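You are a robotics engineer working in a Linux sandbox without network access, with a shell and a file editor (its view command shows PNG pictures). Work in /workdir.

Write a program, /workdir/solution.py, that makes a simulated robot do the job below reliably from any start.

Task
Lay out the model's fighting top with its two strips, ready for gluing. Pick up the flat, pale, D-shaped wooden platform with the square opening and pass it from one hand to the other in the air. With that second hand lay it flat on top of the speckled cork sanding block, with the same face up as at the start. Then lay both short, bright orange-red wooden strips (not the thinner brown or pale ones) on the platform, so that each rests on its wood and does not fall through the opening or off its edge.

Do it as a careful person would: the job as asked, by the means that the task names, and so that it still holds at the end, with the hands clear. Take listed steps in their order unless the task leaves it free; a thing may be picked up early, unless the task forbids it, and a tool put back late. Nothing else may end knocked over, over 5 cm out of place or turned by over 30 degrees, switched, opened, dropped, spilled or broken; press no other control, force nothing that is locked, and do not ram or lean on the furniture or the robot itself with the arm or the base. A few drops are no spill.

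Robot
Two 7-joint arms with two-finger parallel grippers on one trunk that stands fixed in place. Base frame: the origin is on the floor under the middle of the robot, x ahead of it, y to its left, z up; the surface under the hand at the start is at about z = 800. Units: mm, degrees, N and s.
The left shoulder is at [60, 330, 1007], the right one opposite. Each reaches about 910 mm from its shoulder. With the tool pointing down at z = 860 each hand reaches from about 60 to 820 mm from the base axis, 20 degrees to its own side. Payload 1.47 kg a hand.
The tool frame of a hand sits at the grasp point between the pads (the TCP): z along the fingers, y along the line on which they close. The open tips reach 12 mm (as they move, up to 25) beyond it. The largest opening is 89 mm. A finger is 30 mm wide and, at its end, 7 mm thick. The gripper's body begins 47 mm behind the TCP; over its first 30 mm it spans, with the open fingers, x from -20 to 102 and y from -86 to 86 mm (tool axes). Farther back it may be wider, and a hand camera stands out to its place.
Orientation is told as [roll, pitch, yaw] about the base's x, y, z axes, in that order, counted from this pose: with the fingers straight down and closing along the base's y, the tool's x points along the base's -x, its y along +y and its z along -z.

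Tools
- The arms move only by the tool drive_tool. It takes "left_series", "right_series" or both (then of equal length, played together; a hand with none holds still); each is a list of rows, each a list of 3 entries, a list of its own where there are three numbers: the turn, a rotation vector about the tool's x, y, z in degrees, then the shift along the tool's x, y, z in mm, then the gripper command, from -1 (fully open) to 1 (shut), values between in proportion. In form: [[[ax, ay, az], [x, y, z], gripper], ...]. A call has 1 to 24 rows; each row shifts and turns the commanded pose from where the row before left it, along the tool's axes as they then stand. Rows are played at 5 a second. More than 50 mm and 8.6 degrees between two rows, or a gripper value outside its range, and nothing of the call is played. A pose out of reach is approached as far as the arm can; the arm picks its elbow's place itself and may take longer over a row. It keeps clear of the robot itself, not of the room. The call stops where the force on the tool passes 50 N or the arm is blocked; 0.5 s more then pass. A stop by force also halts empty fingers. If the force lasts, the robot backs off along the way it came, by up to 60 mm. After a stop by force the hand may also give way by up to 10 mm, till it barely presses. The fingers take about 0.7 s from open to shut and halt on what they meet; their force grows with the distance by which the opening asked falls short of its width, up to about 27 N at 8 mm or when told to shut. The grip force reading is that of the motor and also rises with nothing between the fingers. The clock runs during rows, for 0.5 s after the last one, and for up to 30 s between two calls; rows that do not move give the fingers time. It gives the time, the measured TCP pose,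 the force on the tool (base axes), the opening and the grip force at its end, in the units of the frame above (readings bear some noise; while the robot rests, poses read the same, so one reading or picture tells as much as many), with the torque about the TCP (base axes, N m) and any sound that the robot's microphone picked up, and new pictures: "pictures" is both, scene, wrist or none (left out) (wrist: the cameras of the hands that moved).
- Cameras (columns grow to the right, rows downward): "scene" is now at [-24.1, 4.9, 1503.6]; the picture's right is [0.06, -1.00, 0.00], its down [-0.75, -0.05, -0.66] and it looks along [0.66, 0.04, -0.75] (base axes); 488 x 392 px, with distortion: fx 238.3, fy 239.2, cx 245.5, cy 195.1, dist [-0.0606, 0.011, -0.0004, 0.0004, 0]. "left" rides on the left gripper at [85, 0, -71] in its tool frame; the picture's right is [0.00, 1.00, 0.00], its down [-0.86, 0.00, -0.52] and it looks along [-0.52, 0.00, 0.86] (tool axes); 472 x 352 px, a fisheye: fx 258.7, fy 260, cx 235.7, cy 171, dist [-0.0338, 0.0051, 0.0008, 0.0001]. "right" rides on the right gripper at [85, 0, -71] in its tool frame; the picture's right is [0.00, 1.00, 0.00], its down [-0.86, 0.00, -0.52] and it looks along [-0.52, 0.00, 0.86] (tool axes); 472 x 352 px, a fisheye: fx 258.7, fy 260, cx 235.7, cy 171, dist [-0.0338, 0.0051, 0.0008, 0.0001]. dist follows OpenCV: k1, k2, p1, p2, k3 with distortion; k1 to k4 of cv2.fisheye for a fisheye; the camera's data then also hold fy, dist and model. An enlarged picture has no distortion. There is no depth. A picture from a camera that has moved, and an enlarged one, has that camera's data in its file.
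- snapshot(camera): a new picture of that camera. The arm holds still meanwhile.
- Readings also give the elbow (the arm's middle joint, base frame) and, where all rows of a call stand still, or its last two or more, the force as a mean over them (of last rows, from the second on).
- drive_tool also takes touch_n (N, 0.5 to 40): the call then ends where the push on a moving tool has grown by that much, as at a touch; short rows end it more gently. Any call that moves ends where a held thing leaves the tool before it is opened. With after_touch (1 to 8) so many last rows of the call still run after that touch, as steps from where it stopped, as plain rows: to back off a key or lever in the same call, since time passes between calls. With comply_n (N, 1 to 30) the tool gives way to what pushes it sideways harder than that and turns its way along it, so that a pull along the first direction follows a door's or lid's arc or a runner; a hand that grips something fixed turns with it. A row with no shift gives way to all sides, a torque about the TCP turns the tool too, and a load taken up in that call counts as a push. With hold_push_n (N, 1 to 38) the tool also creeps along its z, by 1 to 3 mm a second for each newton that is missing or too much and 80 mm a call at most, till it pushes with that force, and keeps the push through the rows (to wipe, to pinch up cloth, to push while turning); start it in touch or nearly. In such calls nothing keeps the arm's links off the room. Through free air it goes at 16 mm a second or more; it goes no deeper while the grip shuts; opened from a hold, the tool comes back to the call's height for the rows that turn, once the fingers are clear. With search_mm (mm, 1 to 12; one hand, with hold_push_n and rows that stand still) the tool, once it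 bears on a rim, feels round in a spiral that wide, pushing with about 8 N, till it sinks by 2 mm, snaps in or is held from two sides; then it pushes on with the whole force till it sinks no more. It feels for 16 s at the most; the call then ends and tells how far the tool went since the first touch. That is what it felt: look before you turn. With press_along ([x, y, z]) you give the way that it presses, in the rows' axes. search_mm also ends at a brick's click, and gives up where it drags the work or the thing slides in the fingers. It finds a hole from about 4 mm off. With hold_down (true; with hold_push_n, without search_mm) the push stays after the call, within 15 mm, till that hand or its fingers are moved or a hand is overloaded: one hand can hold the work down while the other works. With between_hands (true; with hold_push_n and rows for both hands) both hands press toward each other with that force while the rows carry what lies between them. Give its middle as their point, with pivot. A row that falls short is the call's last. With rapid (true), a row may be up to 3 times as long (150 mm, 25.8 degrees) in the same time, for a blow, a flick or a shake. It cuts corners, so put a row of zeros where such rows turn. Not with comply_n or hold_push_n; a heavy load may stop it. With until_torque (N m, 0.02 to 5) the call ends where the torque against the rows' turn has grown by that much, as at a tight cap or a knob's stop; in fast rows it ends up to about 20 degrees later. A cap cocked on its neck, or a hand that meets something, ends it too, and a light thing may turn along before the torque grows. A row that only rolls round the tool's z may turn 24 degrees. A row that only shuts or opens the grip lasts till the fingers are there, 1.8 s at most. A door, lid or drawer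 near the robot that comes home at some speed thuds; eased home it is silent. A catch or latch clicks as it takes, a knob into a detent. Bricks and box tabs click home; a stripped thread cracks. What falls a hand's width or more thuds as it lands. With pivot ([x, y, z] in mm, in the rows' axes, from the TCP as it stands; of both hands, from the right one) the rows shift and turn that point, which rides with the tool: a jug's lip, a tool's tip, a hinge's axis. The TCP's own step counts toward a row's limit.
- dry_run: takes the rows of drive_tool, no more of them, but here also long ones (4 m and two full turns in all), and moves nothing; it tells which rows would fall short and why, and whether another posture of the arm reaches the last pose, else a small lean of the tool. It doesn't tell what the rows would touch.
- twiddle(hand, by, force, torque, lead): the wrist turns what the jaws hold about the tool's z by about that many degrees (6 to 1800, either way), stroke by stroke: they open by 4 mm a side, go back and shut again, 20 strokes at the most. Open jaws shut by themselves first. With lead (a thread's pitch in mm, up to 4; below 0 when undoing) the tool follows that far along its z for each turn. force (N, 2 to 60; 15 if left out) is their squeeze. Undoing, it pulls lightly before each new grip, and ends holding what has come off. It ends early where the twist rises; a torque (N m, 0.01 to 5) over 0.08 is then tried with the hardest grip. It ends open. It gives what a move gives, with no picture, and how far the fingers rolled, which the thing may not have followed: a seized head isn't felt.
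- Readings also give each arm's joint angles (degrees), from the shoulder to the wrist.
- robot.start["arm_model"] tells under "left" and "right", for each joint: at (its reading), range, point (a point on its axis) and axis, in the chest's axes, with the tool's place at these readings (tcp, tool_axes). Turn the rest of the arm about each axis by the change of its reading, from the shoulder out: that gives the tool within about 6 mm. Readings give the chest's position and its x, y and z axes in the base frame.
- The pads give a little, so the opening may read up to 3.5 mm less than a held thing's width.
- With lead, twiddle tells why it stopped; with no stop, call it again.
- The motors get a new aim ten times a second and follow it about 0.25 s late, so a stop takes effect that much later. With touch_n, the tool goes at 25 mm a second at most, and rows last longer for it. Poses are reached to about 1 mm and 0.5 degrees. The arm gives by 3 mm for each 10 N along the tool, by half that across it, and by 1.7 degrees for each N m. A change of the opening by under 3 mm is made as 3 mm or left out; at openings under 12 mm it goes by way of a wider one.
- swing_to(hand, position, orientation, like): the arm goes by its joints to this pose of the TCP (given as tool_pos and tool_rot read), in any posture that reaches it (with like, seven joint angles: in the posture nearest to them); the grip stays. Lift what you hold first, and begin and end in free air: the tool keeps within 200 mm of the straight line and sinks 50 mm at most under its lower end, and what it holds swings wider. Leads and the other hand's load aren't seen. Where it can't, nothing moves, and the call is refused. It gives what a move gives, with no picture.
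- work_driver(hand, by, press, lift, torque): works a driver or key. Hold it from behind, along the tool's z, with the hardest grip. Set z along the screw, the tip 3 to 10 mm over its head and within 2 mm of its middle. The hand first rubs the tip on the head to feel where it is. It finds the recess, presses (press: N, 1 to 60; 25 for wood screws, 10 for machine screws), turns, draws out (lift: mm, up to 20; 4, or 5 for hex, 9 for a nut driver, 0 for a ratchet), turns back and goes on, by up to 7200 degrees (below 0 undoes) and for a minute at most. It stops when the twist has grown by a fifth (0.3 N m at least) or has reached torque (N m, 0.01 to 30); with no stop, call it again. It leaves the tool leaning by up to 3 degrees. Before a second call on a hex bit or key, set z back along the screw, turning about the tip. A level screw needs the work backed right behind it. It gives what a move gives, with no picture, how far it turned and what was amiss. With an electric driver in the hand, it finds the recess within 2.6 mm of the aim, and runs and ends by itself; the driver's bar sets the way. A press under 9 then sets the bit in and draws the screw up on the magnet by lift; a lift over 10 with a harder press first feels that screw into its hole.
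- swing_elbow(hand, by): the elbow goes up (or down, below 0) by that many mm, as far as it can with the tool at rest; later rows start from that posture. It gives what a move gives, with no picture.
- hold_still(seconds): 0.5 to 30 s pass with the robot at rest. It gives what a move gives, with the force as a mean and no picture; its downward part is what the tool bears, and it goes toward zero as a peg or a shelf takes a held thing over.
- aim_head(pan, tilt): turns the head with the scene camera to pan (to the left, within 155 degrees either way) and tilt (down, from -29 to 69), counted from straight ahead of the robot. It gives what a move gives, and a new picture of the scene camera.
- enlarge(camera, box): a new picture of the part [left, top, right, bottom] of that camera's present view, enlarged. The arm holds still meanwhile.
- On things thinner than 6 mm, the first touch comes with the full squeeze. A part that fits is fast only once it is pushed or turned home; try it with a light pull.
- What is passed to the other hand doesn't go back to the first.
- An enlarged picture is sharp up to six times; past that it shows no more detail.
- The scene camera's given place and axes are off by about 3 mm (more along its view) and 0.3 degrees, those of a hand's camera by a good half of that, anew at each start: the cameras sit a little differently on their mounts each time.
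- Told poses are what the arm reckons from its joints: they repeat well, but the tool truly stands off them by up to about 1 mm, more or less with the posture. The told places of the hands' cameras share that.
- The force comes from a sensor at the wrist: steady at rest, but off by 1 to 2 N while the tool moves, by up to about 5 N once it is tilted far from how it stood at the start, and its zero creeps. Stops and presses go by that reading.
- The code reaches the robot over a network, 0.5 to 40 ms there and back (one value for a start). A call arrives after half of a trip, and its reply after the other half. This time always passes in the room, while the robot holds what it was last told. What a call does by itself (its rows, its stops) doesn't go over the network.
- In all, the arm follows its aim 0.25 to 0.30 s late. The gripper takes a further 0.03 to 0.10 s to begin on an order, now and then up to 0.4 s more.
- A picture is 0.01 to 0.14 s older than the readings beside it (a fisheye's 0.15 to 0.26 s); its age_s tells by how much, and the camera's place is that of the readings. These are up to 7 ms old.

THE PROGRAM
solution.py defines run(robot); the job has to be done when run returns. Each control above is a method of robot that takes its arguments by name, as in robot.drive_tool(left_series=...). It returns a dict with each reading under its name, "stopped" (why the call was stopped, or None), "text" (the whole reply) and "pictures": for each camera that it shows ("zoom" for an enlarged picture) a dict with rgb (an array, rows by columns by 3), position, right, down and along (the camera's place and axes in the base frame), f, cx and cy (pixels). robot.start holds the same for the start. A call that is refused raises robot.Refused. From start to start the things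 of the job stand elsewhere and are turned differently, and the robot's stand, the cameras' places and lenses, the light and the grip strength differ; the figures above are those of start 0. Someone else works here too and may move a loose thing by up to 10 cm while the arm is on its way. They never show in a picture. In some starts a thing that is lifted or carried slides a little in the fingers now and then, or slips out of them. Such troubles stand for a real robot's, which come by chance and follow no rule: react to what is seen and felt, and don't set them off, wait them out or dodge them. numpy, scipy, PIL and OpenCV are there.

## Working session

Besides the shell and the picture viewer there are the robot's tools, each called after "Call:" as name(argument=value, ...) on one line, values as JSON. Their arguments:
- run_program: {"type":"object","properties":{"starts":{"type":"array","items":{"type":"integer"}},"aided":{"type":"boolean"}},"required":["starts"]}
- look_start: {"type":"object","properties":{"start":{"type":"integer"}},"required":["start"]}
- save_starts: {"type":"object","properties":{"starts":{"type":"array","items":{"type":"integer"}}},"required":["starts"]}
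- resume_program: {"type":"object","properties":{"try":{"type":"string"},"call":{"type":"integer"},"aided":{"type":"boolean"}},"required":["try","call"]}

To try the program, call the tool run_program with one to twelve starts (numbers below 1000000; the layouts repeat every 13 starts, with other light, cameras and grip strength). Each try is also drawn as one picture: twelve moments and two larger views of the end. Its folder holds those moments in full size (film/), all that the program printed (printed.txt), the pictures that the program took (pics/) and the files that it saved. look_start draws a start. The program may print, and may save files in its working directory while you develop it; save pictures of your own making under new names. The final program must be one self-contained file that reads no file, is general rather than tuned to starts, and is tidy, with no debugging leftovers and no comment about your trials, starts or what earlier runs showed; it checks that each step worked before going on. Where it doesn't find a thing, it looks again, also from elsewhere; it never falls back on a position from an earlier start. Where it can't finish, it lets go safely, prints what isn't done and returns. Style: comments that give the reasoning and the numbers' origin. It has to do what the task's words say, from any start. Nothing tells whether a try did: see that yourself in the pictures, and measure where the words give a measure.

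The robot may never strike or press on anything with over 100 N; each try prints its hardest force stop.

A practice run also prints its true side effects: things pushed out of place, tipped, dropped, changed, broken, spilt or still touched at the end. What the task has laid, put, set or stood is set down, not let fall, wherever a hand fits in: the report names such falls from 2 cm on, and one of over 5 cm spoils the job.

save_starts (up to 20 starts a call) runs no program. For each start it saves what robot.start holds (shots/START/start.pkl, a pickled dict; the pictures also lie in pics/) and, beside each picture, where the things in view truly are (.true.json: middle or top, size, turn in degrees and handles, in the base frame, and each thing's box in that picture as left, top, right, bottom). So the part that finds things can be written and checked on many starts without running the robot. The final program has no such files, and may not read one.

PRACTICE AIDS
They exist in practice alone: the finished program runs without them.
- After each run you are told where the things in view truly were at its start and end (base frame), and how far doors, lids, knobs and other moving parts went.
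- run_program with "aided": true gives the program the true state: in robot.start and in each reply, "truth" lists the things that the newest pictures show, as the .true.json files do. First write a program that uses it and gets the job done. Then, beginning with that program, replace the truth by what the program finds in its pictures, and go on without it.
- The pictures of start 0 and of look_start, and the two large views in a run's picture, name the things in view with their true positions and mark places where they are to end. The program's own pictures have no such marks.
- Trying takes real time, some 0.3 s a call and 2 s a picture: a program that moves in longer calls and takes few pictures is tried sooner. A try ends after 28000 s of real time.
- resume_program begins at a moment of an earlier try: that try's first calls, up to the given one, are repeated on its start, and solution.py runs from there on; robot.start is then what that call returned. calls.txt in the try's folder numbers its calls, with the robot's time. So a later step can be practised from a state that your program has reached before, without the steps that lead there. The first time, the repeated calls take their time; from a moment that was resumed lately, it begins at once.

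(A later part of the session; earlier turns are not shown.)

```bash
cd /workdir; cat dev/src/c_vision.py dev/src/c_eyes.py
```

```text
def trace(half, spacing):
    """Points round an outline that is symmetric about its u axis, given as its half with
    v >= 0, anticlockwise. Rows of u, v and the outward normal."""
    corners = np.array(half + [(u, -v) for u, v in reversed(half) if v], float)
    rows = []
    for a, b in zip(corners, np.roll(corners, -1, axis=0)):
        length = np.linalg.norm(b - a)
        normal = np.array([b[1] - a[1], a[0] - b[0]]) / length
        for along in np.arange(spacing / 2, length, spacing):
            rows.append([*(a + (b - a) * along / length), *normal])
    return np.array(rows)


def pattern(edges, inside=()):
    """What a thing should look like: rows of u, v, three weights for the matcher's three
    layers, and the height of the wall that shows below an edge where it faces the camera."""
    count = sum(len(points) for points, _ in edges)
    share = 0.5 if inside else 1.0
    rows = [[u, v, share * nu / count, share * nv / count, 0, wall]
            for points, wall in edges for u, v, nu, nv in points]
    return np.array(rows + [[u, v, 0, 0, share / len(inside), 0] for u, v in inside])


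DECK = [(25.9, 34.4), (-6, 34.4), (-13, 33.1), (-17.3, 31), (-19.7, 28.4), (-22.8, 24),
        (-24.8, 13.7), (-25.9, 0)]
OPENING = [(14.1, 15.6), (-14.3, 15.6), (-14.3, 3.75), (-18.3, 3.75)]
PATTERN = {
    "platform": pattern([(trace(DECK, 1.5), -1), (trace(OPENING, 1.5) * [1, 1, -1, -1], 0)]),
    "block": pattern([(trace([(55, 31), (-55, 31)], 2), SIZE["block"][2])],
                     [(u, v) for u in range(-48, 49, 6) for v in range(-24, 25, 6)]),
}


def blur(image, sigma):
    return cv2.GaussianBlur(image, (0, 0), sigma)


def shrink(mask, cells):
    return cv2.erode(mask, np.ones((2 * round(cells) + 1,) * 2))


def lookup(image, pixels):
    """Interpolated values at an array (rows by columns by 2) of pixel places; 0 outside."""
    return cv2.remap(image, pixels.astype(np.float32), None, cv2.INTER_LINEAR)


def best_fit(score, spread):
    """Cross-entropy search for the parameters, near zero, that maximise `score`."""
    dice = np.random.default_rng(0)
    best, spread = np.zeros(len(spread)), np.array(spread, float)
    for _ in range(20):
        trials = best + spread * dice.standard_normal((300, len(best)))
        elite = trials[np.argsort(-score(trials))[:24]]
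        best, spread = elite.mean(axis=0), 0.4 * spread + 0.7 * elite.std(axis=0)
    return best


class View:
    def __init__(self, picture):
        self.lens = picture
        self.rgb = np.asarray(picture["rgb"], np.float32)
        self.eye = np.array(picture["position"], float)
        self.axes = np.column_stack([picture[name] for name in ("right", "down", "along")])
        self.size = np.array(self.rgb.shape[1::-1])

    def project(self, points):
        x, y, z = np.moveaxis((points - self.eye) @ self.axes, -1, 0)
        lens, radius = self.lens, np.hypot(x, y) + 1e-9
        slope = radius / np.maximum(z, 1e-3)
        if lens.get("model") == "fisheye":
            slope = np.arctan2(radius, z)
            slope = slope * np.polyval([*lens["dist"][::-1], 1], slope ** 2)
        elif "dist" in lens:
            k1, k2, _, _, k3 = lens["dist"]
            slope = slope * np.polyval([k3, k2, k1, 1], np.minimum(slope, 2) ** 2)
        return np.stack([lens["cx"] + lens["f"] * slope * x / radius,
                         lens["cy"] + lens.get("fy", lens["f"]) * slope * y / radius], axis=-1)

    def along_ray(self, points, z):
        """Where the lines of sight through these points reach the height z."""
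        return self.eye + (points - self.eye) * (z - self.eye[2]) / (points[..., 2:] - self.eye[2])

    def shows(self, points):
        pixels = self.project(points)
        return ((pixels > 2) & (pixels < self.size - 3)).all(axis=-1)


class Plan:
    """A view redrawn as a map of the level plane through `centre`, at `mm` per cell."""

    def __init__(self, view, centre, radius, mm):
        self.view, self.centre, self.mm = view, centre, mm
        self.middle = round(radius / mm)
        steps = np.arange(-self.middle, self.middle + 1) * mm
        x, y = np.meshgrid(steps, steps)
        points = centre + np.stack([x, y, 0 * x], axis=-1)
        self.shown = view.shows(points).astype(np.float32)
        colours = blur(lookup(view.rgb, view.project(points)), 0.8)
        red, green, blue = np.moveaxis(np.log(colours + 4), -1, 0)
        self.red, self.blue, self.light = red - green, blue - green, green

    def place(self, column, row):
        return self.centre + (np.array([column, row, self.middle]) - self.middle) * self.mm

    def cells(self, points):
        return (self.view.along_ray(points, self.centre[2]) - self.centre)[..., :2] / self.mm + self.middle

    def hide(self, points):
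        cv2.fillConvexPoly(self.shown, cv2.convexHull(self.cells(points).round().astype(np.int32)), 0)

    def speckle(self):
        dy, dx = np.gradient(blur(self.light, 0.5 / self.mm), self.mm)
        xx, yy, xy = (blur(product, 2 / self.mm) for product in (dx * dx, dy * dy, dx * dy))
        least = np.sqrt(np.maximum((xx + yy) / 2 - np.hypot((xx - yy) / 2, xy), 0))
        return np.clip((least - 0.006) / 0.012, 0, 1) * (blur(self.red, 2 / self.mm) > 0.12)

    def strips(self):
        lit = (self.red + self.light > math.log(45)) & (self.shown > 0)
        count, labels, stats, _ = cv2.connectedComponentsWithStats(((self.red > 0.52) & lit).astype(np.uint8))
        strips = []
        for label in range(1, count):
            if stats[label, cv2.CC_STAT_AREA] * self.mm ** 2 < 100:
                continue
            rows, columns = np.nonzero(labels == label)
            spreads, axes = np.linalg.eigh(np.cov(columns, rows))
            width, length = np.sqrt(12 * np.maximum(spreads, 0)) * self.mm
            redness = np.percentile(self.red[rows, columns], 70)
            self.blobs = getattr(self, "blobs", []) + [(self.place(columns.mean(), rows.mean()), length, width, redness, np.median(self.blue[rows, columns]))]
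            orange = 0.58 < redness < 1 and np.median(self.blue[rows, columns]) < -0.2
            if orange and 46 < length < 62 and 2.5 < width < 10:
                strips.append(Thing("strip", self.place(columns.mean(), rows.mean()),
                                    bearing(axes[:, 1]), 1.0))
        return strips

    def bare_bench(self):
        tints = np.dstack([self.red, self.blue, 0.35 * self.light])
        contrast = cv2.morphologyEx(tints, cv2.MORPH_GRADIENT, np.ones((5, 5))).max(axis=2)
        wood = (self.red > 0.1) & (contrast < 0.15) & (self.shown > 0)
        return wood & (self.light > np.percentile(self.light * wood, 95) - 0.5)


class Matcher:
    def __init__(self, kind, plan):
        self.kind, self.plan, self.pattern = kind, plan, PATTERN[kind]
        if kind == "platform":
            tint, sigma, step = plan.blue + np.minimum(plan.red, 0), max(1.0, 0.4 / plan.mm), 0.04
            fill = 0 * tint
        else:
            tint, sigma, step = -plan.blue, 1.5 / plan.mm, 0.05
            fill = 2 * plan.speckle() - 1
        slope = -np.dstack(np.gradient(blur(tint, sigma))[::-1]) * 2.5 * sigma / step
        slope /= np.sqrt(1 + (slope ** 2).sum(axis=2, keepdims=True))
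        self.shown = shrink(plan.shown, 1.5 * sigma + 1)
        slope *= (cv2.dilate(plan.red, np.ones((5, 5))) > 0)[..., None]
        self.layers = (np.dstack([slope, fill]) * self.shown[..., None]).astype(np.float32)

    def search(self, count=2):
        half = math.ceil(np.hypot(*self.pattern[:, :2].T).max() / self.plan.mm) + 1
        layers = cv2.copyMakeBorder(self.layers, half, half, half, half, cv2.BORDER_CONSTANT)
        best = np.full(self.shown.shape, -1, np.float32)
        yaws = np.zeros_like(best)
        for yaw in range(0, PERIOD[self.kind], 5):
            turn = np.array([[cos(yaw), sin(yaw)], [-sin(yaw), cos(yaw)]])
            columns, rows = np.round(self.pattern[:, :2] @ turn / self.plan.mm + half).astype(int).T
            stencil = np.zeros((2 * half + 1, 2 * half + 1, 3), np.float32)
            np.add.at(stencil, (rows, columns),
                      np.column_stack([self.pattern[:, 2:4] @ turn, self.pattern[:, 4]]))
            score = cv2.matchTemplate(layers, stencil, cv2.TM_CCORR)
            yaws[score > best] = yaw
            best = np.maximum(best, score)
        things = []
        for _ in range(count):
            column, row = cv2.minMaxLoc(best)[3]
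            things.append(Thing(self.kind, self.plan.place(column, row), float(yaws[row, column])))
            cv2.circle(best, (column, row), half // 2, -1, -1)
        return things

    def support(self, points, axes):
        """For poses (n by 3, n by 3 by 3): how well they fit, and the share that is in view."""
        flat = axes[:, :, :2].transpose(0, 2, 1)
        places = points[:, None] + self.pattern[:, :2] @ flat
        weights = self.pattern[:, 2:4] @ flat
        facing = ((self.plan.view.eye - places) * weights).sum(axis=2) > 0
        cells = self.plan.cells(places - (facing * self.pattern[:, 5])[..., None] * axes[:, None, :, 2])
        weights[..., 2] = self.pattern[:, 4]
        return (lookup(self.layers, cells) * weights).sum(axis=(1, 2)), \
            lookup(self.shown, cells) @ np.linalg.norm(self.pattern[:, 2:5], axis=1)

    def fit(self, thing, spread, yaw=0.0, pivot=None):
        """The thing at its best fit, and its pitch there. `spread` tells how far to seek along
        and about axes that head toward `yaw` and pass through `pivot`."""
        frame = Thing(self.kind, thing.point if pivot is None else pivot, yaw)

        def poses(changes):
            turns = Rotation.from_rotvec(changes[:, 3:] @ frame.axes.T, degrees=True).as_matrix()
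            pivots = frame.point + changes[:, :3] @ frame.axes.T
            return pivots + turns @ (thing.point - frame.point), turns @ thing.axes

        change = best_fit(lambda changes: self.support(*poses(changes))[0], spread)
        points, axes = poses(change[None])
        (hits,), (shown,) = self.support(points, axes)
        self.last = (round(float(shown), 2), change.round(1))
        pivot = frame.point + frame.axes @ change[:3]
        point = points[0] - pivot + self.plan.view.along_ray(pivot, frame.point[2])
        return Thing(self.kind, point, thing.yaw + change[5], float(hits / max(shown, 0.33))), change[4]


class Eyes:
    """Finds the things of the job and remembers where those lie that no hand holds."""

    TILE = 230.0
    RADIUS = {"platform": 80.0, "block": 105.0, "strip": 65.0}
    TOP = {"platform": BENCH + 4.5, "block": BENCH + 30, "strip": BENCH + 4.5}
    LIKELY = 0.5
    SURE = {"platform": 0.6, "block": 0.7, "strip": 0.0}

    def __init__(self, rig, arms):
        self.rig, self.arms = rig, arms
        self.pan, self.tilt = rig.now["head pan, tilt"]
        self.known = []
        self.hint = at_height(650 * heading(self.pan), BENCH)
        self.bench = None

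    def all(self, kind):
        return [thing for thing in self.known if thing.kind == kind]

    def missing(self, kind):
        held = sum(arm.hold is not None and arm.hold.kind == kind for arm in self.arms)
        return len(self.all(kind)) + held < COUNT[kind]

    def forget(self, thing):
        """A thing has moved; whatever lay on or under it may have moved too."""
        self.known = [other for other in self.known if apart(other.point, thing.point) > 60]
        self.hint = at_height(thing.point, BENCH)

    def snapshot(self, camera):
        return View(self.rig.call("snapshot", camera=camera)["pictures"][camera])

    def enlarge(self, camera, whole, point, radius):
        ring = whole.project(point + radius * np.array([heading(a) for a in range(0, 360, 30)]))
        low = np.clip(np.minimum(ring.min(axis=0), ring.mean(axis=0) - whole.size / 24), 0, whole.size)
        high = np.clip(np.maximum(ring.max(axis=0), ring.mean(axis=0) + whole.size / 24), 0, whole.size)
        if (high - low).min() < 20 or (high - low > 0.8 * whole.size).any():
            return whole
        box = [int(edge) for edge in (*low, *high)]
        return View(self.rig.call("enlarge", camera=camera, box=box)["pictures"]["zoom"])

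    def plan(self, camera, view, centre, radius, mm):
        plan = Plan(view, centre, radius, mm)
        for arm in self.arms:
            if arm.side == camera:
                for part in arm.parts():
                    plan.hide(part)
        return plan

    def sightings(self, camera, view, kind, centre, radius):
        """Whatever looks like a thing of this kind with its top at the height of `centre`."""
        plan = self.plan(camera, view, centre, radius, max(radius / 190, 1.0 if kind == "block" else 0))
        loads = [arm.load() for arm in self.arms if arm.hold and arm.side == camera]
        for thing in loads + self.all({"block": "platform", "platform": "strip"}.get(kind)):
            plan.hide(thing.hull(1.5))
        if kind == "strip":
            return plan.strips()
        matcher = Matcher(kind, plan)
        spread = [1.5, 1.5, 0.02 * (view.eye - centre)[2], 0, 0, 3] if kind == "platform" \
            else [6, 6, 0, 0, 0, 4]
        return [matcher.fit(guess, spread)[0] for guess in matcher.search()]

    def confirm(self, camera, view, thing):
        """The thing as a close view shows it, or None if it isn't there."""
        best, seen = self.LIKELY, None
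        for other in self.sightings(camera, view, thing.kind, thing.point, self.RADIUS[thing.kind]):
            turn = wrap(other.yaw - thing.yaw, PERIOD[thing.kind])
            distance = apart(other.point, thing.point)
            merit = other.score - distance / 200 - abs(turn) / 900
            if distance < 35 and merit > best:
                best, seen = merit, replace(other, yaw=thing.yaw + turn)
        return seen

    def measure(self, arm, thing, *beside):
        """Look at a known thing, and those beside it, with the camera of a hand that is near."""
        view = self.enlarge(arm.side, self.snapshot(arm.side), thing.point, self.RADIUS[thing.kind])
        seen = [self.confirm(arm.side, view, each) for each in (thing, *beside)]
        self.known = [each for each in self.known if each not in (thing, *beside)]
        for each, found in zip((thing, *beside), seen):
            if not found:
                self.forget(each)
                raise Trouble(f"the {each.kind} isn't where it was")
        self.known += seen
        if abs(seen[0].yaw - thing.yaw) > 15:
            raise Trouble(f"the {thing.kind} has turned")
        return seen[0]

    def measure_hold(self, arm):
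        """The grip as it is now: the thing may have slid along the pads or tipped between them."""
        grip, stance, load = arm.hold, arm.stance(), arm.load()
        view = self.enlarge(arm.side, self.snapshot(arm.side), load.point, 55)
        pivot = at_height(stance.point + stance.axes @ toe(grip.width), load.point[2])
        matcher = Matcher("platform", self.plan(arm.side, view, load.point, 60, 0.5))
        fits = [matcher.fit(load, [4, 1.5, 2, 0, tip, 0], stance.yaw, pivot) for tip in (0, 8, 20)]
        dprint('   hold fits', [(round(f[0].score, 2), round(float(f[1]), 1)) for f in fits])
        seen, pitch = max(fits, key=lambda fit: fit[0].score - 0.05 * (fit[1] != 0))
        if seen.score < self.SURE["platform"]:
            raise Trouble(f"the platform sits askew in the {arm.side} hand")
        offset = (seen.point - stance.point) @ stance.axes * [1, 0, 1]
        return replace(grip, offset=offset, lean=stance.lean + pitch)

    def cork_shows(self, arm):
        """Whether the opening of the held platform shows cork in all its corners."""
        load = arm.load()
        plan = Plan(self.enlarge(arm.side, self.snapshot(arm.side), load.point, 40), load.point, 25, 0.5)
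        places = load.point + corners((-8, 0, 8), (-9, 0, 9), (0,)) @ load.axes.T
        dprint('   cork', lookup(plan.speckle().astype(np.float32), plan.cells(places)[None]).round(2))
        return lookup(plan.speckle().astype(np.float32), plan.cells(places)[None]).min() > 0.7

    def lookouts(self):
        """The cameras to search with, each named once it stands in a new place."""
        yield "scene"
        for arm in sorted(self.arms, key=lambda arm: apart(arm.shoulder, self.hint)):
            for direction in () if arm.hold else (20, -20, arm.ASIDE):
                arm.park(direction)
                yield arm.side
        for turn in (40, -40):
            self.rig.call("aim_head", pan=self.pan + turn, tilt=self.tilt)
            yield "scene"

    def tiles(self, whole):
        """Overlapping patches of the bench in view and in reach, the likeliest first."""
        steps = np.arange(-4, 5) * 320.0
        frame = Thing("block", self.hint, self.pan)
        centres = [centre for centre in frame.point + corners(steps, steps, (0,)) @ frame.axes.T
                   if min(apart(centre, arm.shoulder) for arm in self.arms) < 1000
                   and centre @ heading(self.pan) > 100
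                   and whole.shows(centre + corners((-80, 80), (-80, 80), (0,))).any()]
        return sorted(centres, key=lambda centre: apart(centre, self.hint))

    def settled(self, thing, view):
        """A sighting assumes the bench's height; its line of sight may end on something higher."""
        for base in self.all("platform") + self.all("block"):
            point = view.along_ray(thing.point, base.point[2] + THIN)
            if thing.kind == "strip" and base.margin(point) > 0:
                return replace(thing, point=point)
        return thing

    def search(self, enough):
        """Look for all that is missing till `enough()`. Returns whether that came true."""
        if abs(self.rig.now["head pan, tilt"][0] - self.pan) > 5:
            self.rig.call("aim_head", pan=self.pan, tilt=self.tilt)
        for count, camera in enumerate(self.lookouts()):
            whole, old = self.snapshot(camera), self.known[:]
            if count == 0 and not any(arm.hold for arm in self.arms):
                self.bench = Plan(whole, at_height(500 * heading(self.pan), BENCH), 600, 3)
            for centre in self.tiles(whole):
                if any(map(self.missing, COUNT)) and (apart(centre, self.hint) < 500 or not enough()):
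                    self.search_tile(camera, whole, centre)
            self.known = [thing if thing in old else self.settled(thing, whole) for thing in self.known]
            if enough():
                return True
        return False

    def search_tile(self, camera, whole, centre):
        view = self.enlarge(camera, whole, centre, self.TILE)
        for kind in filter(self.missing, COUNT):
            for guess in self.sightings(camera, view, kind, at_height(centre, self.TOP[kind]), self.TILE):
                fresh = all(apart(whole.along_ray(guess.point, other.point[2]), other.point) > 25
                            for other in self.all(kind))
                if fresh and self.missing(kind) and guess.score > self.LIKELY + 0.05:
                    close = self.enlarge(camera, whole, guess.point, self.RADIUS[kind])
                    heights = [self.TOP[kind]] + [self.TOP["block"] + THIN] * (kind == "platform")
                    seen = [self.confirm(camera, close, replace(guess, point=close.along_ray(guess.point, z)))
                            for z in heights]
                    best = max(filter(None, seen), key=lambda thing: thing.score, default=None)
                    if best and best.score > self.SURE[kind]:
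                        self.known.append(best)

    def free_spots(self):
        """Places on the bare bench with 75 mm of it all round."""
        clearance = cv2.distanceTransform(self.bench.bare_bench().astype(np.uint8), cv2.DIST_L2, 5)
        rows, columns = np.nonzero(clearance[::10, ::10] * self.bench.mm > 75)
        spots = [self.bench.place(10 * column, 10 * row) for row, column in zip(rows, columns)]
        return [spot for spot in spots if all(thing.margin(spot) < -75 for thing in self.known)]
```

```bash
cd /workdir; cat dev/src/z_debug.py dev/src/z_drop.py; ls runs/029_start39/; wc runs/029_start39/debug.txt; head -c 9000 runs/029_start39/debug.txt
```

```text
import builtins
_dbg=open('debug.txt','w',buffering=1)
def dprint(*a): builtins.print(*a,file=_dbg)
def print(*a): builtins.print(*a); dprint('PRINT',*a)
np.set_printoptions(precision=1,suppress=True,linewidth=200)
_call=Rig.call; _TAG=['']
def _logged(self,name,**k):
    r=_call(self,name,**k); self.n=getattr(self,'n',0)+1
    if name=='drive_tool':
        h='left' if 'left_series' in k else 'right'
        dprint(self.n,f"t{r['t']:.0f}",h[0],len(k[h+'_series']),'p',np.array(r[h+'_tool_pos']),'r',np.array(r[h+'_tool_rot']).round(),'q',np.array(r[h+'_joint angles']).astype(int),'ez',int(r[h+'_elbow'][2]),'w',r[h+'_width'],'F',np.array(r[h+'_contact_force']),('' if not r['stopped'] else 'TOUCH' if 'changed by' in r['stopped'] else r['stopped'][:110]))
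    elif name=='dry_run':
        if 'every row is in reach' not in r['text']: dprint(self.n,'DRY',r['text'][:170].replace('\n',' '))
    elif name in('snapshot','enlarge'): dprint(self.n,name,k)
    elif name=='swing_to':
        h=k['hand']; dprint(self.n,f"t{r['t']:.0f}",'SWING',h,'p',np.array(r[h+'_tool_pos']),'q',np.array(r[h+'_joint angles']).astype(int),'ez',int(r[h+'_elbow'][2]),r['stopped'])
    else: dprint(self.n,name,k,r['stopped'])
    if r.get('pictures') and 'truth' in r:
        import pickle
        with open('log.pkl','ab') as f: pickle.dump(dict(n=self.n,name=name,args=k,pic=list(r['pictures'].values())[0],truth=r['truth'],now={a:b for a,b in self.now.items() if a not in('pictures','truth','text','arm_model')},tag='/'.join(_TAG[1:]),hold={a.side:(a.hold.kind,a.hold.turn,a.hold.lean,a.hold.offset) for a in _ARMS if a.hold}),f)
    return r
Rig.call=_logged
def _trace(cls,name):
    f=getattr(cls,name)
    def g(self,*a,**k):
        dprint('>>',name,*[x.side if isinstance(x,Arm) else (x.kind,x.point,round(x.yaw,1)) if isinstance(x,Thing) else '' if callable(x) or isinstance(x,(list,View)) else (x.purpose,x.turn,x.lean) if isinstance(x,Grip) else x for x in a])
        _TAG.append(name)
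        try: r=f(self,*a,**k)
        finally: _TAG.pop()
        if name in('approach','lower'): dprint('<<',name,r if name=='lower' else (r[0].side,(r[1].purpose,r[1].turn,r[1].lean) if isinstance(r[1],Grip) else r[1]))
        return r
    setattr(cls,name,g)
for _n in ('size_up_block','reach_for','take','rake','put_aside','stand_aside','pass_platform','lay_platform','lay_strip','set_down','approach','back_off'): _trace(Job,_n)
for _n in ('measure','measure_hold','cork_shows','search','search_tile'): _trace(Eyes,_n)
_NAMES={'platform':'fighting top','block':'sanding block','strip':'notched trestletree'}
def _err(rig,t):
    T=[x for x in rig.now.get('truth',[]) if x['name']==_NAMES[t.kind]]
    if not T: return ''
    x=min(T,key=lambda x:apart(x['centre'],t.point)); d=t.point-np.array(x['centre'])-UP*x['size'][2]/2
    return f"err {d} {wrap(t.yaw-x['yaw'],PERIOD[t.kind]):.1f} tilt {x.get('tilt')}"
_sight=Eyes.sightings
def _sightings(self,camera,view,kind,centre,radius):
    r=_sight(self,camera,view,kind,centre,radius)
    for t in r:
        if t.score>0.5 or radius<200: dprint('   SIGHT',camera,kind,int(radius),t.point,f'{t.yaw:.1f} s{t.score:.2f}',_err(self.rig,t))
    return r
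Eyes.sightings=_sightings
_mh=Eyes.measure_hold
def _measure_hold(self,arm):
    dprint('   HOLD before',arm.hold.offset,round(arm.hold.lean,1),_err(self.rig,arm.load()))
    g=_mh(self,arm); old=arm.hold; arm.hold=g
    dprint('   HOLD after',g.offset,round(g.lean,1),_err(self.rig,arm.load())); arm.hold=old
    return g
Eyes.measure_hold=_measure_hold
_strips=Plan.strips
def _pstrips(self):
    r=_strips(self)
    for b in getattr(self,'blobs',[]):
        if b[1]>35 and b[2]<14: dprint('      blob',b[0],f'{b[1]:.1f} x {b[2]:.1f} red {b[3]:.2f} blue {b[4]:.2f}')
    return r
Plan.strips=_pstrips
_trace(Arm,'lower')
_ARMS=[]
_ai=Arm.__init__
def _arm_init(self,*a): _ai(self,*a); _ARMS.append(self)
Arm.__init__=_arm_init

import os,random
_rnd=random.Random()
_PLAN={}; _call2=Rig.call
def _dropper(self,name,**k):
    if not _PLAN:
        _PLAN.update(pick=_rnd.choice([0,1,1]),strip=_rnd.choice([0,1]),seen={})
    if name=='drive_tool' and _TAG[-1] in('approach','take') :
        for a in _ARMS:
            key=a.side+'_series'
            if a.hold and key in k and len(k[key])>6 and _TAG[-1]=='approach' and _TAG[-2] in('pass_platform','lay_platform','lay_strip'):
                phase=_TAG[-2]; n=_PLAN['seen'][phase]=_PLAN['seen'].get(phase,-1)+1
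                if (phase==('pass_platform','lay_platform')[_PLAN['pick']] and n==0) or (phase=='lay_strip' and n==_PLAN['strip']):
                    rows=[list(r) for r in k[key]]; j=_rnd.randrange(0,len(rows)-5)
                    for r in rows[j:j+3]: r[2]=1-2*(a.hold.width+9)/WIDE_OPEN
                    k=dict(k); k[key]=rows; print(f'INJECT drop in {phase} row {j}/{len(rows)}')
    return _call2(self,name,**k)
Rig.call=_dropper
calls.txt
debug.txt
film
film.png
log.pkl
pics
printed.txt
solution.py
  1218  21834 109747 runs/029_start39/debug.txt
>> pass_platform
>> size_up_block
1 t4 SWING left p [  69.4  729.3 1089.4] q [-78 -31  -8 132  -6  59   5] ez 1284 None
2 t8 SWING right p [ 309.1 -642.5 1089.9] q [-40 -31  -8 132  -6  59   5] ez 1282 None
>> search 
3 snapshot {'camera': 'scene'}
>> search_tile scene  [616.  207.3 800. ]
4 enlarge {'camera': 'scene', 'box': [192, 133, 315, 223]}
   SIGHT scene platform 230 [824.4 142.4 804.5] 86.4 s0.73 err [ 2.4  2.4 -2. ] 0.4 tilt 0
5 enlarge {'camera': 'scene', 'box': [263, 124, 304, 157]}
   SIGHT scene platform 80 [823.4 142.5 804.5] 86.4 s0.75 err [ 1.4  2.5 -2. ] 0.4 tilt 0
   SIGHT scene platform 80 [795.3  73.2 804.5] 70.3 s0.41 err [-26.7 -66.8  -2. ] -15.7 tilt 0
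   SIGHT scene platform 80 [789.3 139.  833. ] 86.4 s0.72 err [-32.7  -1.   26.5] 0.4 tilt 0
   SIGHT scene platform 80 [779.4 162.8 833. ] 347.8 s0.27 err [-42.6  22.8  26.5] -98.2 tilt 0
   SIGHT scene block 230 [506.4  57.5 830. ] 39.2 s0.87 err [-0.6  2.5  0. ] 0.2 tilt 0
   SIGHT scene block 230 [506.4  57.5 830. ] 39.2 s0.87 err [-0.6  2.5  0. ] 0.2 tilt 0
6 enlarge {'camera': 'scene', 'box': [256, 176, 320, 226]}
   SIGHT scene block 105 [506.4  57.4 830. ] 38.8 s0.91 err [-0.6  2.4  0. ] -0.2 tilt 0
   SIGHT scene block 105 [506.4  57.4 830. ] 38.8 s0.91 err [-0.6  2.4  0. ] -0.2 tilt 0
      blob [411.7 328.1 804.5] 52.6 x 5.7 red 0.73 blue -0.43
   SIGHT scene strip 230 [411.7 328.1 804.5] 162.7 s1.00 err [-1.3  0.1  1. ] 0.7 tilt 0
7 enlarge {'camera': 'scene', 'box': [181, 189, 221, 221]}
      blob [411.6 328.2 804.5] 55.2 x 5.3 red 0.80 blue -0.47
   SIGHT scene strip 65 [411.6 328.2 804.5] 163.2 s1.00 err [-1.4  0.2  1. ] 1.2 tilt 0
>> search_tile scene  [312.8 105.3 800. ]
8 enlarge {'camera': 'scene', 'box': [178, 191, 334, 334]}
      blob [411.8 328.3 804.5] 52.8 x 5.7 red 0.69 blue -0.44
   SIGHT scene strip 230 [411.8 328.3 804.5] 163.7 s1.00 err [-1.2  0.3  1. ] 1.7 tilt 0
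>> search_tile scene  [718.1 -96.  800. ]
9 enlarge {'camera': 'scene', 'box': [279, 134, 403, 223]}
      blob [ 733.1 -148.6  804.5] 52.4 x 5.6 red 0.68 blue -0.35
   SIGHT scene strip 230 [ 733.1 -148.6  804.5] 47.4 s1.00 err [ 1.1  2.4 -2. ] -1.6 tilt 0
10 enlarge {'camera': 'scene', 'box': [334, 156, 374, 188]}
      blob [ 733.  -149.1  804.5] 55.1 x 5.3 red 0.78 blue -0.43
   SIGHT scene strip 65 [ 733.  -149.1  804.5] 47.0 s1.00 err [ 1.   1.9 -2. ] -2.0 tilt 0
>> approach 
12 t20 l 22 p [457.6  84.7 930.4] r [ -0.  30. 148.] q [-24 -21  59 146  48  20 -35] ez 1288 w 88.8 F [0.1 0.  0.2] 
13 t21 l 4 p [459.5  86.6 929.5] r [  0.  30. 149.] q [-24 -21  59 146  47  20 -35] ez 1290 w 88.8 F [-0.1  0.   0.1] 
<< approach ('left', None)
>> measure left ('block', array([506.4,  57.4, 830. ]), np.float64(38.8))
14 snapshot {'camera': 'left'}
15 enlarge {'camera': 'left', 'box': [112, 25, 357, 271]}
   SIGHT left block 105 [504.9  55.5 830. ] 38.9 s0.92 err [-2.1  0.5  0. ] -0.1 tilt 0
   SIGHT left block 105 [506.   56.3 830. ] 38.9 s0.90 err [-1.   1.3  0. ] -0.1 tilt 0
16 t23 l 5 p [408.3 117.9 990.1] r [ -0.  30. 148.] q [-14 -43  43 151  48  40 -35] ez 1246 w 88.8 F [0.4 0.  0.1] 
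17 t25 SWING left p [  68.3  729.5 1090. ] q [-79 -31  -7 132  -5  59   4] ez 1284 None
>> reach_for ('platform', array([823.4, 142.5, 804.5]), np.float64(86.4)) 
>> approach 
21 t31 l 24 p [690.1 172.4 892.1] r [  0.  45. 176.] q [-138  -26  151  121   -8   -9   24] ez 1249 w 88.8 F [ 0.4 -0.1  0.1] 
22 t37 l 7 p [818.5 143.  882.4] r [  0.  45. 177.] q [-153  -47  163   85   -1    5   17] ez 1170 w 88.8 F [ 0.3 -0.2  0. ] 
<< approach ('left', ('carry', -90, 45))
>> measure left ('platform', array([823.4, 142.5, 804.5]), np.float64(86.4))
23 snapshot {'camera': 'left'}
24 enlarge {'camera': 'left', 'box': [130, 134, 339, 341]}
   SIGHT left platform 80 [820.6 139.9 804.5] 86.1 s0.85 err [-1.4 -0.1 -2. ] 0.1 tilt 0
   SIGHT left platform 80 [835.8 162.4 804.5] 346.1 s0.29 err [13.8 22.4 -2. ] -99.9 tilt 0
25 t41 l 5 p [816.  139.7 857.3] r [  0.  45. 176.] q [-153  -49  164   85    0    2   17] ez 1158 w 65.9 F [ 0.4 -0.4  0.1] 
>> lower Stance(point=array([815.8, 140.2, 826.1]), yaw=np.float64(-3.9168306298820994), lean=45)
26 t43 l 8 p [815.6 140.8 832.1] r [ -0.  45. 176.] q [-152  -52  163   85    0    0   18] ez 1146 w 65.9 F [ 0.4 -0.4  0.1] 
27 t45 l 11 p [815.7 139.7 826.5] r [ -0.  45. 176.] q [-152  -53  163   85    0    0   18] ez 1143 w 65.9 F [ 0.3 -0.5  0.8] TOUCH
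28 t46 l 2 p [815.8 139.8 826.5] r [ -0.  45. 176.] q [-152  -53  163   85    0    0   18] ez 1143 w 65.9 F [ 0.1 -0.4  0.4] 
<< lower 0.40161326959685084
29 t47 l 3 p [815.9 139.9 826.7] r [  0.  45. 176.] q [-153  -53  164   84    0    0   18] ez 1143 w 65.9 F [ 0.2 -0.1  0.1] 
>> take left ('carry', -90, 45) ('platform', array([820.6, 139.9, 804.5]), np.float64(86.1))
30 t48 l 1 p [815.4 140.  828.3] r [  0.  45. 176.] q [-153  -52  163   85    0    0   18] ez 1144 w 56.3 F [ 0.5 -0.3  2.4] 
31 t50 l 5 p [815.5 141.2 882.2] r [  0.  45. 176.] q [-152  -46  163   86    0    5   16] ez 1172 w 56.3 F [ 0.4 -0.2  0. ] 
>> put_aside left 
>> approach 
33 t54 l 10 p [560.4 222.  894.2] r [  0.  45. 138.] q [-139   -2  148  137   89   23 -113] ez 1298 w 56.3 F [ 0.5 -0.3  0.4] 
34 t55 l 4 p [560.5 223.  880.9] r [ -0.  45. 137.] q [-138   -4  147  137   92   24 -116] ez 1296 w 56.3 F [0.5 0.  0.3] 
<< approach ('left', (array([563.9, 219.5, 803. ]), 47.65053084964236))
>> set_down left [563.9 219.5 803. ] 47.65053084964236
35 t57 l 4 p [560.2 222.9 851. ] r [  0.  45. 138.] q [-138   -9  146  136  101   28 -124] ez 1288 w 56.3 F [ 0.3 -0.1  0.4] 
>> lower Stance(point=array([560.3, 222.7, 826. ]), yaw=-42.34946915035764, lean=45)
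36 t58 l 6 p [560.4 222.5 834.8] r [ -0.  45. 138.] q [-138  -12  145  135  105   29 -127] ez 1283 w 56.3 F [ 0.5 -0.4  0.5] 
37 t61 l 15 p [560.5 222.2 825.7] r [ -0.  45. 138.] q [-137  -14  145  135  107   30 -129] ez 1280 w 56.3 F [ 0.1 -0.5  0.7] TOUCH
38 t62 l 2 p [560.5 222.2 825.7] r [ -0.  45. 138.] q [-137  -14  145  135  107   30 -129] ez 1280 w 56.3 F [ 0.3 -0.3  0.6] 
<< lower -0.3233144336618352
39 t63 l 3 p [560.8 222.2 826.7] r [ -0.  45. 138.] q [-137  -14  145  135  106   30 -128] ez 1279 w 56.3 F [ 0.2 -0.2  0.5] 
40 t64 l 1 p [560.8 222.2 826.7] r [ -0.  45. 138.] q [-137  -14  145  135  106   30 -128] ez 1279 w 66.9 F [ 0.2 -0.3  0.3] 
41 t66 l 5 p [560.7 222.7 881.9] r [  0.  45. 138.] q [-133   -4  142  137   92   25 -115] ez 1295 w 66.9 F [ 0.3 -0.2  0.2] 
42 t67 l 1 p [560.7 222.7 881.9] r [  0.  45. 138.] q [-133   -4  142  137   92   25 -115] ez 1295 w 88.8 F [ 0.3 -0.2  0.2] 
>> pass_platform
>> size_up_block
43 t69 l 6 p [501.3 235.5 989. ] r [  0.  45. 138.] q [-144   26  152  151   42   18  -71] ez 1291 w 88.8 F [0.4 0.  0.3] 
44 t73 SWING left p [  69.7  729.6 1089.8] q [-78 -31  -8 132  -6  59   4] ez 1283 None
>> reach_for ('platform', array([563.9, 219.5, 803. ]), 47.7) 
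>> approach 
48 t77 l 21 p [553.9 208.7 894.6] r [  -0.   58. -133.] q [-70 -68  97 132  19  27  71] ez 1109 w 88.8 F [ 0.2 -0.4 -0.4] 
49 t79 l 4 p [554.4 209.  876.9] r [   0.   58. -132.] q [-71 -69 100 132  21  25  72] ez 1101 w 88.8 F [ 0.1 -0.4 -0.1] 
<< approach ('left', ('pass', 0, 58))
>> measure left ('platform', array([563.9, 219.5, 803. ]), 47.7)
50 snapshot {'camera': 'left'}
51 enlarge {'camera': 'left', 'box': [129, 154, 339, 352]}
   SIGHT left platform 80 [564.6 216.9 803. ] 47.5 s0.80 err [-0.4 -1.1 -0.5] -0.5 tilt 0
   SIGHT left platform 80 [591.3 246.3 803. ] 227.6 s0.21 err [26.3 28.3 -0.5] 179.6 tilt 0
52 t82 l 5 p [554.8 206.4 852.1] r [   0.   58. -132.] q [-73 -70 103 132  22  24  74] ez 1091 w 83.5 F [ 0.2 -0.3 -0.2] 
>> lower Stance(point=array([555.1, 206.5, 820.3]), yaw=np.float64(47.505523817120626), lean=58)
53 t84 l 8 p [554.6 207.  826.5] r [  -0.   58. -133.] q [-74 -72 107 131  23  23  76] ez 1078 w 83.5 F [ 0.1 -0.4 -0.3] 
54 t86 l 11 p [555.5 205.9 820.7] r [   0.   58. -132.] q [-75 -73 108 131  23  22  76] ez 1076 w 84.0 F [ 0.2 -0.6  0. ] TOUCH
55 t88 l 2 p [555.5 206.  820.7] r [   0.   58. -132.] q [-75 -73 108 131  23  22  76] ez 1076 w 84.0 F [ 0.1 -0.5  0.1] 
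<< lower 0.40143307911876036
56 t89 l 3 p [555.  207.1 821.7] r [  -0.   58. -133.] q [-75 -73 108 131  23  22  76] ez 1077 w 83.5 F [ 0.2 -0.3 -0.4] 
>> take left ('pass', 0, 58) ('platform', array([564.6, 216.9, 803. ]), np.float64(47.5))
57 t90 l 1 p [555.4 206.5 822.5] r [  -0.   58. -133.] q [-75 -73 107 131  23  22  76] ez 1077 w 73.3 F [ 0.5 -0.4  2.5] 
58 t91 l 5 p [555.2 206.9 876.1] r [  -0.   58. -133.] q [-71 -69 100 132  21  26  72] ez 1101 w 73.3 F [ 0.1 -0.3 -0.4] 
>> approach 
PRINT INJECT drop in pass_platform row 2/20
60 t96 l 20 p [530.  233.2 896.2] r [  0.  58. 105.] q [-157  -49  129  110  -87  -93   32] ez 1170 w 69.1 F [0.3 0.  0.7] 
PRINT Trying again: the platform left the left hand.
>> back_off
61 t98 l 5 p [471.  244.9 990. ] r [  0.  58. 105.] q [-151  -29  122  120 -101  -90   37] ez 1248 w 69.1 F [0.4 0.3 0.8] 
62 t102 SWING left p [  69.2  730.  1090.3] q [
```

```bash
cd /workdir; grep -E "^>>|^<<|PRINT|DRY" runs/029_start39/debug.txt | grep -vE "lower|search_tile" | sed -n 22,90p | cut -c1-220
```

```text
>> take left ('pass', 0, 58) ('platform', array([564.6, 216.9, 803. ]), np.float64(47.5))
>> approach 
PRINT INJECT drop in pass_platform row 2/20
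PRINT Trying again: the platform left the left hand.
>> back_off
>> pass_platform
>> size_up_block
>> search 
>> reach_for ('platform', array([560.8, 208.4, 804.5]), np.float64(20.2)) 
>> approach 
<< approach ('left', ('carry', 0, 20))
>> measure left ('platform', array([560.8, 208.4, 804.5]), np.float64(20.2))
>> take left ('carry', 0, 20) ('platform', array([562. , 207. , 804.5]), np.float64(20.2))
>> put_aside left 
>> approach 
<< approach ('left', (array([563.9, 219.5, 803. ]), 17.650530849642358))
>> set_down left [563.9 219.5 803. ] 17.650530849642358
>> pass_platform
>> size_up_block
>> reach_for ('platform', array([563.9, 219.5, 803. ]), 17.7) 
>> approach 
<< approach ('left', ('carry', 0, 20))
>> measure left ('platform', array([563.9, 219.5, 803. ]), 17.7)
>> take left ('carry', 0, 20) ('platform', array([563.9, 218. , 803. ]), np.float64(17.6))
>> put_aside left 
>> approach 
<< approach ('left', (array([563.9, 219.5, 803. ]), 17.650530849642358))
>> set_down left [563.9 219.5 803. ] 17.650530849642358
>> pass_platform
>> size_up_block
>> reach_for ('platform', array([563.9, 219.5, 803. ]), 17.7) 
>> approach 
<< approach ('left', ('carry', 0, 20))
>> measure left ('platform', array([563.9, 219.5, 803. ]), 17.7)
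>> take left ('carry', 0, 20) ('platform', array([565.2, 218.3, 803. ]), np.float64(17.5))
>> put_aside left 
>> approach 
<< approach ('left', (array([563.9, 219.5, 803. ]), 17.650530849642358))
>> set_down left [563.9 219.5 803. ] 17.650530849642358
>> pass_platform
>> size_up_block
>> reach_for ('platform', array([563.9, 219.5, 803. ]), 17.7) 
>> approach 
<< approach ('left', ('carry', 0, 20))
>> measure left ('platform', array([563.9, 219.5, 803. ]), 17.7)
>> take left ('carry', 0, 20) ('platform', array([565.2, 218.4, 803. ]), np.float64(17.7))
>> put_aside left 
>> approach 
<< approach ('left', (array([563.9, 219.5, 803. ]), 17.650530849642358))
>> set_down left [563.9 219.5 803. ] 17.650530849642358
>> pass_platform
>> size_up_block
>> reach_for ('platform', array([563.9, 219.5, 803. ]), 17.7) 
>> approach 
<< approach ('left', ('carry', 0, 20))
>> measure left ('platform', array([563.9, 219.5, 803. ]), 17.7)
>> take left ('carry', 0, 20) ('platform', array([565. , 218.4, 803. ]), np.float64(17.5))
>> put_aside left 
>> approach 
<< approach ('left', (array([563.9, 219.5, 803. ]), 17.650530849642358))
>> set_down left [563.9 219.5 803. ] 17.650530849642358
>> pass_platform
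>> size_up_block
>> reach_for ('platform', array([563.9, 219.5, 803. ]), 17.7) 
>> approach 
<< approach ('left', ('carry', 0, 20))
>> measure left ('platform', array([563.9, 219.5, 803. ]), 17.7)
>> take left ('carry', 0, 20) ('platform', array([565. , 218.3, 803. ]), np.float64(17.9))
>> put_aside left 
```

```bash
cd /workdir; grep -n "reach_for" runs/029_start39/debug.txt | head -5; sed -n 175,215p runs/029_start39/debug.txt | cut -c1-200; sed -n 1,12p runs/029_start39/calls.txt; grep -n dry_run runs/029_start39/calls.txt | cut -c1-100 | head -30
```

```text
47:>> reach_for ('platform', array([823.4, 142.5, 804.5]), np.float64(86.4)) 
87:>> reach_for ('platform', array([563.9, 219.5, 803. ]), 47.7) 
127:>> reach_for ('platform', array([560.8, 208.4, 804.5]), np.float64(20.2)) 
166:>> reach_for ('platform', array([563.9, 219.5, 803. ]), 17.7) 
205:>> reach_for ('platform', array([563.9, 219.5, 803. ]), 17.7) 
   SIGHT left platform 80 [601.7 230.1 803. ] 197.8 s0.21 err [36.7 11.1 -0.5] -179.2 tilt 0
100 t154 l 5 p [574.  221.2 851.7] r [  -0.   20. -163.] q [-108  -20  123  130   13   21   25] ez 1272 w 84.0 F [-0.1 -0.2  0. ] 
>> lower Stance(point=array([574. , 221.2, 818.6]), yaw=np.float64(17.563550437135653), lean=20)
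101 t156 l 8 p [575.  220.7 824.8] r [  -0.   20. -162.] q [-114  -23  129  130   18   18   21] ez 1261 w 84.0 F [-0.1  0.  -0.1] 
102 t158 l 11 p [574.1 222.  818.4] r [   0.   20. -162.] q [-115  -24  131  130   19   17   20] ez 1260 w 84.0 F [ 0.1 -0.2  0.7] TOUCH
103 t159 l 2 p [574.1 222.  818.5] r [   0.   20. -162.] q [-115  -23  131  130   19   17   20] ez 1260 w 84.0 F [0.  0.  0.2] 
<< lower -0.06790662712353424
104 t160 l 3 p [573.4 220.6 820.4] r [  -0.   20. -162.] q [-113  -24  130  131   18   17   21] ez 1260 w 84.0 F [0.2 0.  0. ] 
>> take left ('carry', 0, 20) ('platform', array([563.9, 218. , 803. ]), np.float64(17.6))
105 t162 l 1 p [573.9 220.3 821.4] r [  -0.   20. -162.] q [-113  -24  129  130   18   17   21] ez 1260 w 73.9 F [-0.4  0.   2.6] 
106 t164 l 5 p [574.2 220.8 875.8] r [  -0.   20. -162.] q [-102  -18  116  129   10   25   26] ez 1278 w 73.9 F [ 0.  -0.1 -0.4] 
>> put_aside left 
>> approach 
108 t165 l 3 p [574.  222.6 876.7] r [  -0.   20. -162.] q [-102  -17  116  129   10   26   25] ez 1279 w 73.9 F [ 0.2 -0.2 -0.2] 
<< approach ('left', (array([563.9, 219.5, 803. ]), 17.650530849642358))
>> set_down left [563.9 219.5 803. ] 17.650530849642358
109 t166 l 4 p [573.8 222.6 847. ] r [   0.   20. -162.] q [-108  -21  123  130   16   21   22] ez 1269 w 73.9 F [ 0.  -0.2 -0.1] 
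>> lower Stance(point=array([574. , 222.7, 821.8]), yaw=17.650530849642358, lean=20)
110 t168 l 6 p [574.  222.5 831.3] r [   0.   20. -162.] q [-111  -23  126  130   19   19   20] ez 1264 w 73.9 F [-0.2 -0.2 -0.1] 
111 t171 l 16 p [574.4 222.3 821.4] r [  -0.   20. -162.] q [-112  -24  128  130   20   18   19] ez 1259 w 73.9 F [ 0.1 -0.3  0.1] TOUCH
112 t172 l 2 p [574.5 222.3 821.4] r [  -0.   20. -162.] q [-112  -24  128  130   20   18   19] ez 1259 w 73.9 F [ 0.2 -0.2  0.3] 
<< lower -0.3887996124099118
113 t173 l 3 p [574.2 222.3 822.6] r [   0.   20. -162.] q [-113  -24  129  130   21   18   19] ez 1259 w 73.9 F [-0.1 -0.3 -0.2] 
114 t174 l 1 p [574.2 222.4 822.6] r [   0.   20. -162.] q [-113  -24  129  130   21   18   19] ez 1259 w 83.2 F [-0.1 -0.1  0.1] 
115 t175 l 5 p [574.6 223.1 877. ] r [  -0.   20. -162.] q [-101  -18  115  129   12   26   24] ez 1277 w 83.2 F [ 0.  -0.1 -0.2] 
116 t176 l 1 p [574.6 223.1 876.9] r [  -0.   20. -162.] q [-101  -18  115  129   12   26   24] ez 1277 w 88.8 F [ 0.  -0.1 -0.1] 
>> pass_platform
>> size_up_block
117 t178 l 6 p [515.4 234.5 990.3] r [  -0.   20. -163.] q [-44 -24  55 132  14  44  20] ez 1286 w 88.8 F [-0.1 -0.2 -0.1] 
118 t181 SWING left p [  70.9  729.9 1090. ] q [-79 -31  -7 132  -5  59   4] ez 1284 None
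>> reach_for ('platform', array([563.9, 219.5, 803. ]), 17.7) 
>> approach 
122 t187 l 21 p [573.6 223.9 892.5] r [  -0.   20. -162.] q [-101  -14  115  129    3   28   31] ez 1285 w 88.8 F [ 0.2  0.  -0.1] 
123 t189 l 4 p [574.4 223.4 876.9] r [   0.   20. -162.] q [-105  -16  118  129    7   25   28] ez 1280 w 88.8 F [ 0.1 -0.1  0. ] 
<< approach ('left', ('carry', 0, 20))
>> measure left ('platform', array([563.9, 219.5, 803. ]), 17.7)
124 snapshot {'camera': 'left'}
125 enlarge {'camera': 'left', 'box': [129, 102, 343, 303]}
   SIGHT left platform 80 [565.2 218.3 803. ] 17.5 s0.73 err [-0.8 -0.7 -0.5] 0.5 tilt 0
   SIGHT left platform 80 [602.9 230.3 803. ] 197.7 s0.21 err [36.9 11.3 -0.5] -179.3 tilt 0
126 t192 l 5 p [574.7 220.6 851.8] r [  -0.   20. -162.] q [-109  -20  124  130   12   22   25] ez 1272 w 84.0 F [ 0.1  0.1 -0.2] 
1 3.9 s swing_to
2 7.5 s swing_to
3 7.5 s snapshot
4 7.5 s enlarge
5 9.8 s enlarge
6 13.8 s enlarge
7 14.5 s enlarge
8 14.5 s enlarge
9 14.5 s enlarge
10 14.6 s enlarge
11 14.6 s dry_run
12 19.6 s drive_tool
11:11 14.6 s dry_run
18:18 25.3 s dry_run
19:19 25.3 s dry_run
20:20 25.3 s dry_run
32:32 50.4 s dry_run
45:45 72.6 s dry_run
46:46 72.6 s dry_run
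47:47 72.7 s dry_run
59:59 91.4 s dry_run
64:64 102.5 s dry_run
65:65 102.5 s dry_run
69:69 107.7 s dry_run
81:81 127.7 s dry_run
93:93 144.0 s dry_run
94:94 144.1 s dry_run
95:95 144.1 s dry_run
107:107 163.9 s dry_run
119:119 180.8 s dry_run
120:120 180.9 s dry_run
121:121 180.9 s dry_run
133:133 201.5 s dry_run
145:145 218.4 s dry_run
146:146 218.5 s dry_run
147:147 218.5 s dry_run
159:159 239.2 s dry_run
171:171 255.4 s dry_run
172:172 255.4 s dry_run
173:173 255.5 s dry_run
185:185 275.2 s dry_run
197:197 291.2 s dry_run
```

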